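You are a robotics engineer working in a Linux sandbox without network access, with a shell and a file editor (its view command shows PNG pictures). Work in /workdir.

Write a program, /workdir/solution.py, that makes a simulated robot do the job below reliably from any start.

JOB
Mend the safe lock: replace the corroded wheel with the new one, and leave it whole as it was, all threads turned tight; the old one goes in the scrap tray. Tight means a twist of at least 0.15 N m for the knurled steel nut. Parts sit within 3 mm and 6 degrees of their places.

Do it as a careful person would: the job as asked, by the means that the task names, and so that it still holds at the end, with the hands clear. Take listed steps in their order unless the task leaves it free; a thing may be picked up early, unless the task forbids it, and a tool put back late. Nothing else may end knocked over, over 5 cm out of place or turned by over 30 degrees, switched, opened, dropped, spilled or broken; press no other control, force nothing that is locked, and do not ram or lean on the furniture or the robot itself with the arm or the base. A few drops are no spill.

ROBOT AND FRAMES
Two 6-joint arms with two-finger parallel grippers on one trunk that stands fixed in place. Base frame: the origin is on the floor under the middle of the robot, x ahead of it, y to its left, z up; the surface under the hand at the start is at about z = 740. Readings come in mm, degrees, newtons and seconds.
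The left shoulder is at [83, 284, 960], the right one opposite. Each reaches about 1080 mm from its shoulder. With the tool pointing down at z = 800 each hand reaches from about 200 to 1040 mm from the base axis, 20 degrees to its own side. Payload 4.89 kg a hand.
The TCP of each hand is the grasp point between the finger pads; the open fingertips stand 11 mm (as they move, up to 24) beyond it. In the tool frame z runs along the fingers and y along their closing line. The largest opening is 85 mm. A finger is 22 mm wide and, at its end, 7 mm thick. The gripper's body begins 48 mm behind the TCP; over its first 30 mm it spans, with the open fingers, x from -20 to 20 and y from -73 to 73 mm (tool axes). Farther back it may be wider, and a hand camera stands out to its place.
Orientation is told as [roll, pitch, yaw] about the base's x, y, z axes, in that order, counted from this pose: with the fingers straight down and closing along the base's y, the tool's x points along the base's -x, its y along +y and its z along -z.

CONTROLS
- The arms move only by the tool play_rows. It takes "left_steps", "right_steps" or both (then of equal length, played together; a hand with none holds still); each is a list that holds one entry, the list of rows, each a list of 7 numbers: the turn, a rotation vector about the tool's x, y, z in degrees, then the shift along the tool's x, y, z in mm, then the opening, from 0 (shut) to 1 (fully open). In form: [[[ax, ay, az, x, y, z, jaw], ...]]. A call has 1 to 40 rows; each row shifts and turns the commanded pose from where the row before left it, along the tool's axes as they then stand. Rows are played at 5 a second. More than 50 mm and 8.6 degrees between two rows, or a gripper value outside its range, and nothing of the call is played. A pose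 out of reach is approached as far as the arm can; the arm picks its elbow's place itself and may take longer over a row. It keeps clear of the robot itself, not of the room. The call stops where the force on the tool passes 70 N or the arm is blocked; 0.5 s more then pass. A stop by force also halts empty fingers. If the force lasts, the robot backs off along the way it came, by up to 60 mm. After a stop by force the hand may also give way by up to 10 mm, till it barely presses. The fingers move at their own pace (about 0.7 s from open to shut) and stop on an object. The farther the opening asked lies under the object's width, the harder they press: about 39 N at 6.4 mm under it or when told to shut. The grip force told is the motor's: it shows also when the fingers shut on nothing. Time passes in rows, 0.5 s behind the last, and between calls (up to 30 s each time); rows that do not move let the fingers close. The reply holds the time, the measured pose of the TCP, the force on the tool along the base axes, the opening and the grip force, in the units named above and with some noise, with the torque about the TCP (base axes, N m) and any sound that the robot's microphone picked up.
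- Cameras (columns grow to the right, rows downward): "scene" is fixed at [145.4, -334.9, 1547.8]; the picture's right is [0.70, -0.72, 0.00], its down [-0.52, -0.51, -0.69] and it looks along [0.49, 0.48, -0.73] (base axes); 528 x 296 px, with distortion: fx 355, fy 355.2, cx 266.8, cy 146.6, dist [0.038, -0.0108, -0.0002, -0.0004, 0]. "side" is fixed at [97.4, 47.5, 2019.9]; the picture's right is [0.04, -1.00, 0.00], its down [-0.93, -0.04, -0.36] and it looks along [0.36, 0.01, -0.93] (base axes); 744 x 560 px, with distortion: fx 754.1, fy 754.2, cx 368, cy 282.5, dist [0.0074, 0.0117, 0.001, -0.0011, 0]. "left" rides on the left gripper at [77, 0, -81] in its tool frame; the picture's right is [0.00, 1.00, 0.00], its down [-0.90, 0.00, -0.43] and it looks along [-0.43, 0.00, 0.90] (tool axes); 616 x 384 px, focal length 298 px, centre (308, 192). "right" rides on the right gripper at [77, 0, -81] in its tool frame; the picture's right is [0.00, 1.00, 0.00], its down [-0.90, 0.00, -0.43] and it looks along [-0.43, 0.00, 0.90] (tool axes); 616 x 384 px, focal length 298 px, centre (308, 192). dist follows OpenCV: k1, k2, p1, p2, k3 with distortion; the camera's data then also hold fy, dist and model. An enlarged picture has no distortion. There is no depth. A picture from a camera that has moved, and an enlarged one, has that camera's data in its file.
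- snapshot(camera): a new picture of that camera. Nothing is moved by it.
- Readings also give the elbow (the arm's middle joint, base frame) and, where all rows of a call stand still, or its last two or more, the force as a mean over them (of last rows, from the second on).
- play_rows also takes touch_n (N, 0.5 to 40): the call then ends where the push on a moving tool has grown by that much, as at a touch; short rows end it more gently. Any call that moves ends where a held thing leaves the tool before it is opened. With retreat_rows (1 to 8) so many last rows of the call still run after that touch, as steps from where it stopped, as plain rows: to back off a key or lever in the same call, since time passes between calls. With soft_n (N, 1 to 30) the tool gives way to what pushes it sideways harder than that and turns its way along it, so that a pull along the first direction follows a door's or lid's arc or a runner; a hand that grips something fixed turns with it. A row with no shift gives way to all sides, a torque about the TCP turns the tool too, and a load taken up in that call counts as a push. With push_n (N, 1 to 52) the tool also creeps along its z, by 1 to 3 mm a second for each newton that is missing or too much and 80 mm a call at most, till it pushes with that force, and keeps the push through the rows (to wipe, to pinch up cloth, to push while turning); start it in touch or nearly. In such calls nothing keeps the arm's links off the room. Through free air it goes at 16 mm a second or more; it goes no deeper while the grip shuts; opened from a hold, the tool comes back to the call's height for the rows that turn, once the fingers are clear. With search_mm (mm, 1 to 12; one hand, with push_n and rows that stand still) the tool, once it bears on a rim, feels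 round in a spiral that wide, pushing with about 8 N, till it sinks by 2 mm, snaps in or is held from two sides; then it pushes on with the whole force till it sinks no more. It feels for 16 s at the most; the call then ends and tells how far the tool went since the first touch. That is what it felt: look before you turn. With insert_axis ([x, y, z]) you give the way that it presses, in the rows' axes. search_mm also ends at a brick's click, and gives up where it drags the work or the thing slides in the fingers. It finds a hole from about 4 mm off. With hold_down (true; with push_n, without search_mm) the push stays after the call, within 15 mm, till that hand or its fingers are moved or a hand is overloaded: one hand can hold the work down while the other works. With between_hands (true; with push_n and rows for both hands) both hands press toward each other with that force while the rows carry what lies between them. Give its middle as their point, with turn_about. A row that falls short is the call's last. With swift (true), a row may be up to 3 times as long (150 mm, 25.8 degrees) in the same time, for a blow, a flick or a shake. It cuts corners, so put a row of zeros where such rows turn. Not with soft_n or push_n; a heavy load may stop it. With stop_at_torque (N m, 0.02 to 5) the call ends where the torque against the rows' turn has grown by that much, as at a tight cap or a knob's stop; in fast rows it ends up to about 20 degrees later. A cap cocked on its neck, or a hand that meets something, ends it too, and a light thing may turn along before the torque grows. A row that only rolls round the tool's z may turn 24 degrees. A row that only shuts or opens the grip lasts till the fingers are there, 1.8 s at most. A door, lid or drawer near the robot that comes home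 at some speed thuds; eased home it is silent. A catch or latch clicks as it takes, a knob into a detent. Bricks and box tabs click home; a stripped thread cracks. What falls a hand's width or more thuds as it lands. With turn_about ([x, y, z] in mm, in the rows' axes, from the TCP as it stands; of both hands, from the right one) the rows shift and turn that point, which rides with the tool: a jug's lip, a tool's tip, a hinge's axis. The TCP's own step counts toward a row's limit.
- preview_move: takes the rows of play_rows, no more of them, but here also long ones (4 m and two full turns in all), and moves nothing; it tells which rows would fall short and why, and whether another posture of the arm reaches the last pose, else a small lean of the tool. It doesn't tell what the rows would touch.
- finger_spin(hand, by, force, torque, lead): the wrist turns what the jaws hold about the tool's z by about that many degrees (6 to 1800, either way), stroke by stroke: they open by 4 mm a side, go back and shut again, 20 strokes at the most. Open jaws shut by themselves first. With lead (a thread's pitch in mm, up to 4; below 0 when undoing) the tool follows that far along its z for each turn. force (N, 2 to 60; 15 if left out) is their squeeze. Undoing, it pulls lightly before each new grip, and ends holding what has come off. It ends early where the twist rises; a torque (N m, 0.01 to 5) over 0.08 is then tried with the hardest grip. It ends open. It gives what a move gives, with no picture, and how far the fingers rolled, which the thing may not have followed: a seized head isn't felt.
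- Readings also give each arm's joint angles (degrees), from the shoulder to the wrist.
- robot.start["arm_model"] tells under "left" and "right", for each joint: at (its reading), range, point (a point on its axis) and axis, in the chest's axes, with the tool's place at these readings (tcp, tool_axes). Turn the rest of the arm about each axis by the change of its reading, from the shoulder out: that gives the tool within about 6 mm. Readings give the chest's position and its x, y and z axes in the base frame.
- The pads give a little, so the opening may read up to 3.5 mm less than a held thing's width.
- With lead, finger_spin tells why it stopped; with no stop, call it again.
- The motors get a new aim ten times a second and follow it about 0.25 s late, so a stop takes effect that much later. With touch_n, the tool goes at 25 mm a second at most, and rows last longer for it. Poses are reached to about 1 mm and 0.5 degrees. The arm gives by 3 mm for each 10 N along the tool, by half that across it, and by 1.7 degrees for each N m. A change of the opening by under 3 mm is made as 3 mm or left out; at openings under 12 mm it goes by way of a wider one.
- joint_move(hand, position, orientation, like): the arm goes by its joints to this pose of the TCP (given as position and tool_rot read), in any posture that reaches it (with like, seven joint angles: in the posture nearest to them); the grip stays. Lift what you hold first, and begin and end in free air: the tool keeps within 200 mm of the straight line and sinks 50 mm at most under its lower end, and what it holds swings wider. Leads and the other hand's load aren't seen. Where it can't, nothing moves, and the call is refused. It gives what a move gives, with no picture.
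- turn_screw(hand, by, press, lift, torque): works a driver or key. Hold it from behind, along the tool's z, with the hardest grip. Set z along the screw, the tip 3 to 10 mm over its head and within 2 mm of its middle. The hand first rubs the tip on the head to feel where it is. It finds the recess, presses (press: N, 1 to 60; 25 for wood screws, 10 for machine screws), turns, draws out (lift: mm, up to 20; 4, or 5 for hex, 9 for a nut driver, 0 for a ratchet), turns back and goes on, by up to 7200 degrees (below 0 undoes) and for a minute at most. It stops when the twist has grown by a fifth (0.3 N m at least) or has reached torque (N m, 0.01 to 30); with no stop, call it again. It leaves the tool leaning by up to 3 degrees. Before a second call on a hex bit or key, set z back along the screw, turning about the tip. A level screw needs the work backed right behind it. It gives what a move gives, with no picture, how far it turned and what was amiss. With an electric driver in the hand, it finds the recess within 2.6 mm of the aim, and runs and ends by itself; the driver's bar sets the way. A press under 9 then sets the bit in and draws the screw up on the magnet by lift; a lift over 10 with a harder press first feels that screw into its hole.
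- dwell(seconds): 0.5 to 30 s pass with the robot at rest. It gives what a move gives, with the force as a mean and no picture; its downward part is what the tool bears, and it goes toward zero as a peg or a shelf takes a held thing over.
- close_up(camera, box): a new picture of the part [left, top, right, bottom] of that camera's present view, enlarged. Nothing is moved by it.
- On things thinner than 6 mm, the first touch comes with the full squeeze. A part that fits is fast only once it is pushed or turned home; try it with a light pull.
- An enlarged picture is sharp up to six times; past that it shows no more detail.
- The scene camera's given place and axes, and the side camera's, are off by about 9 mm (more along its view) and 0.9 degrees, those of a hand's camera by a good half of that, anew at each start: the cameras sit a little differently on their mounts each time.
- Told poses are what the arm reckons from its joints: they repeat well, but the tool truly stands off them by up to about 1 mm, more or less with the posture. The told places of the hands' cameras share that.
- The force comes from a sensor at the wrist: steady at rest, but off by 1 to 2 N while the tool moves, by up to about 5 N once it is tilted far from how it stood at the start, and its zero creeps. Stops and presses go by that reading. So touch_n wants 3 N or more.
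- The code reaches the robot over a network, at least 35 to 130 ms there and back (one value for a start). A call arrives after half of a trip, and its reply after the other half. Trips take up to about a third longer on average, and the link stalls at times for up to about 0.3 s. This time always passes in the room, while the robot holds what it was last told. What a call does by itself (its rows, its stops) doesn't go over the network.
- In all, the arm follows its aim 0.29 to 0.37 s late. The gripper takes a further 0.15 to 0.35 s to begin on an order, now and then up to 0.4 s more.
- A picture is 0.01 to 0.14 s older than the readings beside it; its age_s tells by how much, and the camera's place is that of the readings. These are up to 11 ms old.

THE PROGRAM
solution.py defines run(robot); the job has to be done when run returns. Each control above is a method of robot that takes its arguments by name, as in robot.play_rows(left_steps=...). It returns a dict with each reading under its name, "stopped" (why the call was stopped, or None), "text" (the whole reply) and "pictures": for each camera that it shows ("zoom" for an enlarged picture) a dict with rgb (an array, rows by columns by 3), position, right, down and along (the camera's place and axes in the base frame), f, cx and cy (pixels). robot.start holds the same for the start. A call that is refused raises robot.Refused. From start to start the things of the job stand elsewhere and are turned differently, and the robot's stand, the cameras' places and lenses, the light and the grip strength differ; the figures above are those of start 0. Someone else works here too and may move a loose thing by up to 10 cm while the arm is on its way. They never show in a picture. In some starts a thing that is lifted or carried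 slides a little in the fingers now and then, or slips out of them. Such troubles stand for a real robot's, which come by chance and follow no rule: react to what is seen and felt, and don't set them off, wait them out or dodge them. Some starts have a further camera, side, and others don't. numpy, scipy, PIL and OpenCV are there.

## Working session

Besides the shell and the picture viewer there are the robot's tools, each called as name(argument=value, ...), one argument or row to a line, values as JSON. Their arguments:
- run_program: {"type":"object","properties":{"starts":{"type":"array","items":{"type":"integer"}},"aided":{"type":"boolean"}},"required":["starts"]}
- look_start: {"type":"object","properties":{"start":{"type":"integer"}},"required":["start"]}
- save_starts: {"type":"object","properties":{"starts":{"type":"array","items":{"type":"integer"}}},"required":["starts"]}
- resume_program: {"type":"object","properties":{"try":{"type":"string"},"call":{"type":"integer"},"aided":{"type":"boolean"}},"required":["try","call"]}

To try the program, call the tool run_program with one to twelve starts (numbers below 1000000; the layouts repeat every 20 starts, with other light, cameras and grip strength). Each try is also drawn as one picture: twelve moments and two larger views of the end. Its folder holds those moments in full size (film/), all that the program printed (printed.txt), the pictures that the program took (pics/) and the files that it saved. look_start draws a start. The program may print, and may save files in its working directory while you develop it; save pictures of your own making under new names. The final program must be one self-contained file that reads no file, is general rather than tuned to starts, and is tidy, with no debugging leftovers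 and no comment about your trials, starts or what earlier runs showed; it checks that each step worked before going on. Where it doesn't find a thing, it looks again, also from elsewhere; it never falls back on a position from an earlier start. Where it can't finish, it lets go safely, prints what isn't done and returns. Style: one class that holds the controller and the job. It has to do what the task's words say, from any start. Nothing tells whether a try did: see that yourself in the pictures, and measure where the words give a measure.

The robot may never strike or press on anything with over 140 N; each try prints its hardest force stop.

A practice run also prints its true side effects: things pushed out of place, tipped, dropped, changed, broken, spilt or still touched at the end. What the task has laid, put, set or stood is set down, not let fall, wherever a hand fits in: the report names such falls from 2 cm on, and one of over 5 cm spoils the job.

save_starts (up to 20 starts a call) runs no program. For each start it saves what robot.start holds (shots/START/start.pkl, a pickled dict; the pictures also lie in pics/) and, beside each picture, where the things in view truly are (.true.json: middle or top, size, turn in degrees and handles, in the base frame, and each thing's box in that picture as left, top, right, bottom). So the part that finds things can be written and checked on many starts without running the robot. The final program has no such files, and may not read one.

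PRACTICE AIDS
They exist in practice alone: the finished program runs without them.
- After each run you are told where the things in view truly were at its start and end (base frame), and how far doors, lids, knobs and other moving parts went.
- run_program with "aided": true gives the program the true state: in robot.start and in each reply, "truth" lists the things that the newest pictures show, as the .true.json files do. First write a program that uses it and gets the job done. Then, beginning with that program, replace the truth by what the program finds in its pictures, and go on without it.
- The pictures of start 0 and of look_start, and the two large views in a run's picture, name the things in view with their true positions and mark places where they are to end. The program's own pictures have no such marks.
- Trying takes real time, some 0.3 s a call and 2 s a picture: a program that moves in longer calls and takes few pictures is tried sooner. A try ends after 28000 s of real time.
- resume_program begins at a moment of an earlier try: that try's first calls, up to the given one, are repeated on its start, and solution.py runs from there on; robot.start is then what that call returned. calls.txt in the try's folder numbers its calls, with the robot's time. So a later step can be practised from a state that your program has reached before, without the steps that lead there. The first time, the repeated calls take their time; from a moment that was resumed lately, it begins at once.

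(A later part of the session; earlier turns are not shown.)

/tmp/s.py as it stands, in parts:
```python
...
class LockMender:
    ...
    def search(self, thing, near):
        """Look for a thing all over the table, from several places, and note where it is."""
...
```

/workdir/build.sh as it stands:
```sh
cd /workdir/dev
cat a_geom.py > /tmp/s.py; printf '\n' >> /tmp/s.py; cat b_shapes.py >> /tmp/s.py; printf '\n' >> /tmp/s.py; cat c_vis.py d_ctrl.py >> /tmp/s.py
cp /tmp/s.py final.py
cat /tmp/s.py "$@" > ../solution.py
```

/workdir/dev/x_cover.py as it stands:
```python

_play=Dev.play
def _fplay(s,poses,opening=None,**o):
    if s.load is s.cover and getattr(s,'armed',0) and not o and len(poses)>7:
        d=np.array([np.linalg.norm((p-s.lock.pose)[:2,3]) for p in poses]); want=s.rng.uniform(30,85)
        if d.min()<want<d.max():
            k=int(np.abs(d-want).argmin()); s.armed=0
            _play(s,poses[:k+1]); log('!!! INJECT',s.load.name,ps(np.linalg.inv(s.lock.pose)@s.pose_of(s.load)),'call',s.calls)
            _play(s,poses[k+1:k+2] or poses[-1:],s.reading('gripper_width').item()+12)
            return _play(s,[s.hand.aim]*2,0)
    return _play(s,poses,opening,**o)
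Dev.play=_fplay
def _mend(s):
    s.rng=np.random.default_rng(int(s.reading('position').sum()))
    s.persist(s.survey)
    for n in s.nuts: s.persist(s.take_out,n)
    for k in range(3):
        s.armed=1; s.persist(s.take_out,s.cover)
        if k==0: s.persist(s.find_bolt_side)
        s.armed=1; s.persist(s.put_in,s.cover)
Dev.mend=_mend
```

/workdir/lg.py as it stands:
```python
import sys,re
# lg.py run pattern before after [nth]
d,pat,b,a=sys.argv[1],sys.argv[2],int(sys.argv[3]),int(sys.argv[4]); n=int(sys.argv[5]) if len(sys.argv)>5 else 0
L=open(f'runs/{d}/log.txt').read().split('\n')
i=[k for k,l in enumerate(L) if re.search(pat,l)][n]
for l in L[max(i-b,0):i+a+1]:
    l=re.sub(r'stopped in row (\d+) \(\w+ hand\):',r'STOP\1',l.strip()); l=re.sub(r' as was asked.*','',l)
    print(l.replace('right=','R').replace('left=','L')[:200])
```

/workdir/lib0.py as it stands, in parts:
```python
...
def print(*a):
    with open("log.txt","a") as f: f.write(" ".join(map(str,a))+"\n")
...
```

run_program(
  starts=[30,31],
)

```text
start 30: the program ran to its end; ended at 1037 s after 539 calls; force stops 0; side effects: none; picture: runs/023_start30/film.png
truly, at the start (base frame, mm): wheel middle [524.0, 194.0, 761.0], turned -62.0 degrees; safe lock cover middle [635.0, 20.0, 784.0], turned -90.0 degrees; knurled steel nut middle [662.0, 62.0, 809.0], turned -90.0 degrees; knurled steel nut middle [608.0, -22.0, 809.0], turned -90.0 degrees; scrap top [645.0, -223.0, 744.0], turned -103.0 degrees; scrap tray middle [645.0, -223.0, 752.0], turned -103.0 degrees; safe lock parts board middle [546.0, 291.0, 748.0], turned -62.0 degrees; safe lock plate middle [635.0, 20.0, 775.0], turned -90.0 degrees
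truly, at the end (base frame, mm): wheel middle [634.0, 34.0, 759.0], turned -91.0 degrees; wheel middle [634.0, 34.0, 768.0], turned -91.0 degrees; wheel middle [634.0, 34.0, 777.0], turned -91.0 degrees; drive cam middle [634.0, 34.0, 786.0], turned -91.0 degrees; blue drop arm middle [649.0, 1.0, 790.0], turned -90.0 degrees; safe lock cover middle [634.0, 19.0, 784.0], turned -91.0 degrees; knurled steel nut middle [661.0, 61.0, 809.0], turned 10.0 degrees; knurled steel nut middle [606.0, -22.0, 809.0], turned -98.0 degrees; corroded wheel middle [645.0, -222.0, 748.0], turned -90.0 degrees; scrap top [645.0, -223.0, 744.0], turned -103.0 degrees; safe lock parts board middle [546.0, 291.0, 748.0], turned -62.0 degrees; scrap tray middle [645.0, -223.0, 752.0], turned -103.0 degrees
Starting the step anew: the drive cam slipped out of the fingers.
The lock is mended and shut, and the corroded wheel lies in the scrap tray.

start 31: the program ran to its end; ended at 1016 s after 490 calls; force stops 0; side effects: none; picture: runs/023_start31/film.png
truly, at the start (base frame, mm): wheel middle [589.0, 250.0, 761.0], turned -77.0 degrees; safe lock cover middle [685.0, 70.0, 784.0], turned -90.0 degrees; knurled steel nut middle [712.0, 112.0, 809.0], turned -90.0 degrees; knurled steel nut middle [658.0, 28.0, 809.0], turned -90.0 degrees; scrap top [711.0, -159.0, 744.0], turned -104.0 degrees; safe lock parts board middle [636.0, 338.0, 748.0], turned -77.0 degrees; scrap tray middle [711.0, -159.0, 752.0], turned -104.0 degrees; safe lock plate middle [685.0, 70.0, 775.0], turned -90.0 degrees; safe lock leaflet middle [902.0, 62.0, 873.0], turned -91.0 degrees
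truly, at the end (base frame, mm): wheel middle [685.0, 84.0, 777.0], turned -90.0 degrees; safe lock cover middle [686.0, 71.0, 784.0], turned -90.0 degrees; knurled steel nut middle [712.0, 112.0, 809.0], turned 17.0 degrees; knurled steel nut middle [658.0, 28.0, 809.0], turned 3.0 degrees; corroded wheel middle [711.0, -159.0, 748.0], turned -90.0 degrees; scrap top [711.0, -159.0, 744.0], turned -104.0 degrees; safe lock parts board middle [636.0, 338.0, 748.0], turned -77.0 degrees; scrap tray middle [711.0, -159.0, 752.0], turned -104.0 degrees
The lock is mended and shut, and the corroded wheel lies in the scrap tray.
```

```bash
cd /workdir && cp dev/final.py /workdir/dev/good_023.py && ls dev/x_cover.py && sh build.sh e_dev.py x_cover.py && python -c "import solution" && rm -f runs/022*/v*.pkl
```

```text
dev/x_cover.py
```

run_program(
  starts=[0,6,2,3],
  aided=true,
)

```text
start 0: the program ran to its end; ended at 2661 s after 866 calls; force stops 0; side effects: none; picture: runs/024_start0/film.png
truly, at the start (base frame, mm): wheel middle [512.0, 248.0, 761.0], turned -107.0 degrees; safe lock cover middle [635.0, 20.0, 784.0], turned -90.0 degrees; knurled steel nut middle [662.0, 62.0, 809.0], turned -90.0 degrees; knurled steel nut middle [608.0, -22.0, 809.0], turned -90.0 degrees; scrap top [546.0, -200.0, 744.0], turned -65.0 degrees; scrap tray middle [546.0, -200.0, 752.0], turned -65.0 degrees; safe lock parts board middle [596.0, 301.0, 748.0], turned -107.0 degrees; safe lock plate middle [635.0, 20.0, 775.0], turned -90.0 degrees; safe lock leaflet middle [865.0, 20.0, 873.0], turned -90.0 degrees
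truly, at the end (base frame, mm): wheel middle [635.0, 34.0, 759.0], turned -90.0 degrees; wheel middle [635.0, 34.0, 768.0], turned -90.0 degrees; wheel middle [512.0, 248.0, 761.0], turned -107.0 degrees; drive cam middle [635.0, 34.0, 786.0], turned -90.0 degrees; blue drop arm middle [651.0, 2.0, 790.0], turned -92.0 degrees; safe lock cover middle [251.0, -198.0, 778.0], turned -80.0 degrees; knurled steel nut middle [526.0, 91.0, 746.0], turned -110.0 degrees; knurled steel nut middle [575.0, -23.0, 751.0], turned -177.0 degrees; corroded wheel middle [635.0, 34.0, 777.0], turned -90.0 degrees; scrap top [546.0, -200.0, 744.0], turned -65.0 degrees; safe lock parts board middle [596.0, 301.0, 748.0], turned -107.0 degrees; scrap tray middle [546.0, -200.0, 752.0], turned -65.0 degrees
Starting the step anew: the cover slipped out of the fingers.
Starting the step anew: the cover slipped out of the fingers.
Starting the step anew: the cover slipped out of the fingers.
Starting the step anew: the left hand did not get to where it was sent.
Starting the step anew: the left hand did not get to where it was sent.
Starting the step anew: the left hand did not get to where it was sent.
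Starting the step anew: the fingers missed the cover.
Starting the step anew: the cover could not be approached.
Starting the step anew: the cover could not be approached.
Starting the step anew: the cover was not found.
Starting the step anew: the cover slipped out of the fingers.
Starting the step anew: the left hand did not get to where it was sent.
Starting the step anew: the left hand did not get to where it was sent.
Starting the step anew: the left hand did not get to where it was sent.
The job is not done: the left hand did not get to where it was sent. Not in the lock: nut, nut, cover, new wheel.

start 6: the program ran to its end; ended at 2319 s after 1112 calls; force stops 0; side effects: sl cover is still touched; picture: runs/024_start6/film.png
truly, at the start (base frame, mm): wheel middle [593.0, 223.0, 761.0], turned -90.0 degrees; safe lock cover middle [735.0, 20.0, 784.0], turned -90.0 degrees; knurled steel nut middle [762.0, 62.0, 809.0], turned -90.0 degrees; knurled steel nut middle [708.0, -22.0, 809.0], turned -90.0 degrees; scrap top [705.0, -237.0, 744.0], turned -121.0 degrees; safe lock parts board middle [658.0, 297.0, 748.0], turned -90.0 degrees; scrap tray middle [705.0, -237.0, 752.0], turned -121.0 degrees; safe lock plate middle [735.0, 20.0, 775.0], turned -90.0 degrees; safe lock leaflet middle [952.0, -3.0, 873.0], turned -87.0 degrees
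truly, at the end (base frame, mm): wheel middle [735.0, 34.0, 759.0], turned -90.0 degrees; wheel middle [735.0, 34.0, 768.0], turned -90.0 degrees; wheel middle [593.0, 223.0, 761.0], turned -90.0 degrees; drive cam middle [735.0, 34.0, 786.0], turned -90.0 degrees; blue drop arm middle [750.0, 2.0, 790.0], turned -92.0 degrees; safe lock cover middle [487.0, 66.0, 798.0], turned 27.0 degrees; knurled steel nut middle [625.0, 91.0, 746.0], turned -111.0 degrees; knurled steel nut middle [591.0, 24.0, 746.0], turned -90.0 degrees; corroded wheel middle [735.0, 34.0, 777.0], turned -90.0 degrees; scrap top [705.0, -237.0, 744.0], turned -121.0 degrees; safe lock plate middle [735.0, 20.0, 775.0], turned -90.0 degrees; safe lock parts board middle [658.0, 297.0, 748.0], turned -90.0 degrees; scrap tray middle [705.0, -237.0, 752.0], turned -121.0 degrees; safe lock leaflet middle [952.0, -3.0, 873.0], turned -87.0 degrees
Starting the step anew: the cover slipped out of the fingers.
Starting the step anew: the cover slipped out of the fingers.
Starting the step anew: the cover could not be approached.
Starting the step anew: the cover could not be approached.
Starting the step anew: the cover could not be approached.
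Starting the step anew: the left hand did not get to where it was sent.
Starting the step anew: the left hand did not get to where it was sent.
Starting the step anew: the cover slipped out of the fingers.
Starting the step anew: the cover slipped out of the fingers.
Starting the step anew: the fingers missed the cover.
Starting the step anew: the cover could not be approached.
Starting the step anew: the cover could not be approached.
Starting the step anew: the fingers missed the cover.
Starting the step anew: there is no room to set the cover down.
Starting the step anew: there is no room to set the cover down.
The job is not done: there is no room to set the cover down. Not in the lock: nut, nut, cover, new wheel.
The hand stays where it is: there is no room to set the cover down.

start 2: the program ran to its end; ended at 3684 s after 969 calls; force stops 0; side effects: none; picture: runs/024_start2/film.png
truly, at the start (base frame, mm): wheel middle [541.0, 236.0, 761.0], turned -89.0 degrees; safe lock cover middle [685.0, 70.0, 784.0], turned -90.0 degrees; knurled steel nut middle [712.0, 112.0, 809.0], turned -90.0 degrees; knurled steel nut middle [658.0, 28.0, 809.0], turned -90.0 degrees; scrap top [675.0, -123.0, 744.0], turned -127.0 degrees; safe lock parts board middle [605.0, 313.0, 748.0], turned -89.0 degrees; scrap tray middle [675.0, -123.0, 752.0], turned -127.0 degrees; safe lock leaflet middle [897.0, 112.0, 873.0], turned -86.0 degrees; safe lock plate middle [685.0, 70.0, 775.0], turned -90.0 degrees
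truly, at the end (base frame, mm): wheel middle [685.0, 84.0, 759.0], turned -90.0 degrees; wheel middle [685.0, 84.0, 768.0], turned -90.0 degrees; wheel middle [541.0, 236.0, 761.0], turned -89.0 degrees; drive cam middle [685.0, 84.0, 786.0], turned -89.0 degrees; blue drop arm middle [700.0, 52.0, 790.0], turned -89.0 degrees; safe lock cover middle [625.0, 45.0, 790.0], turned -76.0 degrees; knurled steel nut middle [586.0, 5.0, 751.0], turned -146.0 degrees; knurled steel nut middle [563.0, 62.0, 746.0], turned -99.0 degrees; corroded wheel middle [685.0, 84.0, 777.0], turned -90.0 degrees; scrap top [675.0, -123.0, 744.0], turned -127.0 degrees; safe lock parts board middle [605.0, 313.0, 748.0], turned -89.0 degrees; scrap tray middle [675.0, -123.0, 752.0], turned -127.0 degrees
Starting the step anew: the cover slipped out of the fingers.
Starting the step anew: the cover slipped out of the fingers.
Starting the step anew: the cover slipped out of the fingers.
Starting the step anew: the left hand did not get to where it was sent.
Starting the step anew: the left hand did not get to where it was sent.
Starting the step anew: the cover was not found.
Starting the step anew: the left hand did not get to where it was sent.
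Starting the step anew: the left hand did not get to where it was sent.
Starting the step anew: the left hand did not get to where it was sent.
The job is not done: the cover was not found. Not in the lock: nut, nut, cover, new wheel.

start 3: the program ran to its end; ended at 2123 s after 975 calls; force stops 0; side effects: none; picture: runs/024_start3/film.png
truly, at the start (base frame, mm): wheel middle [587.0, 176.0, 761.0], turned -92.0 degrees; safe lock cover middle [735.0, -30.0, 784.0], turned -90.0 degrees; knurled steel nut middle [762.0, 12.0, 809.0], turned -90.0 degrees; knurled steel nut middle [708.0, -72.0, 809.0], turned -90.0 degrees; scrap top [721.0, -190.0, 744.0], turned -110.0 degrees; safe lock parts board middle [655.0, 248.0, 748.0], turned -92.0 degrees; scrap tray middle [721.0, -190.0, 752.0], turned -110.0 degrees; safe lock plate middle [735.0, -30.0, 775.0], turned -90.0 degrees
truly, at the end (base frame, mm): wheel middle [734.0, -16.0, 759.0], turned -90.0 degrees; wheel middle [734.0, -16.0, 768.0], turned -90.0 degrees; wheel middle [587.0, 176.0, 761.0], turned -92.0 degrees; drive cam middle [734.0, -16.0, 786.0], turned -90.0 degrees; blue drop arm middle [750.0, -49.0, 790.0], turned -90.0 degrees; safe lock cover middle [504.0, -54.0, 774.0], turned 141.0 degrees; knurled steel nut middle [624.0, -124.0, 746.0], turned 107.0 degrees; knurled steel nut middle [612.0, -31.0, 746.0], turned -103.0 degrees; corroded wheel middle [734.0, -16.0, 777.0], turned -90.0 degrees; scrap top [721.0, -190.0, 744.0], turned -110.0 degrees; safe lock parts board middle [655.0, 248.0, 748.0], turned -92.0 degrees; scrap tray middle [721.0, -190.0, 752.0], turned -110.0 degrees
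Starting the step anew: the cover slipped out of the fingers.
Starting the step anew: the cover could not be approached.
Starting the step anew: the fingers missed the cover.
Starting the step anew: the fingers missed the cover.
Starting the step anew: the fingers missed the cover.
Starting the step anew: the cover could not be approached.
Starting the step anew: the fingers missed the cover.
Starting the step anew: the fingers missed the cover.
Starting the step anew: the cover could not be approached.
Starting the step anew: the cover could not be approached.
The job is not done: the cover could not be approached. Not in the lock: nut, nut, cover, new wheel.
```

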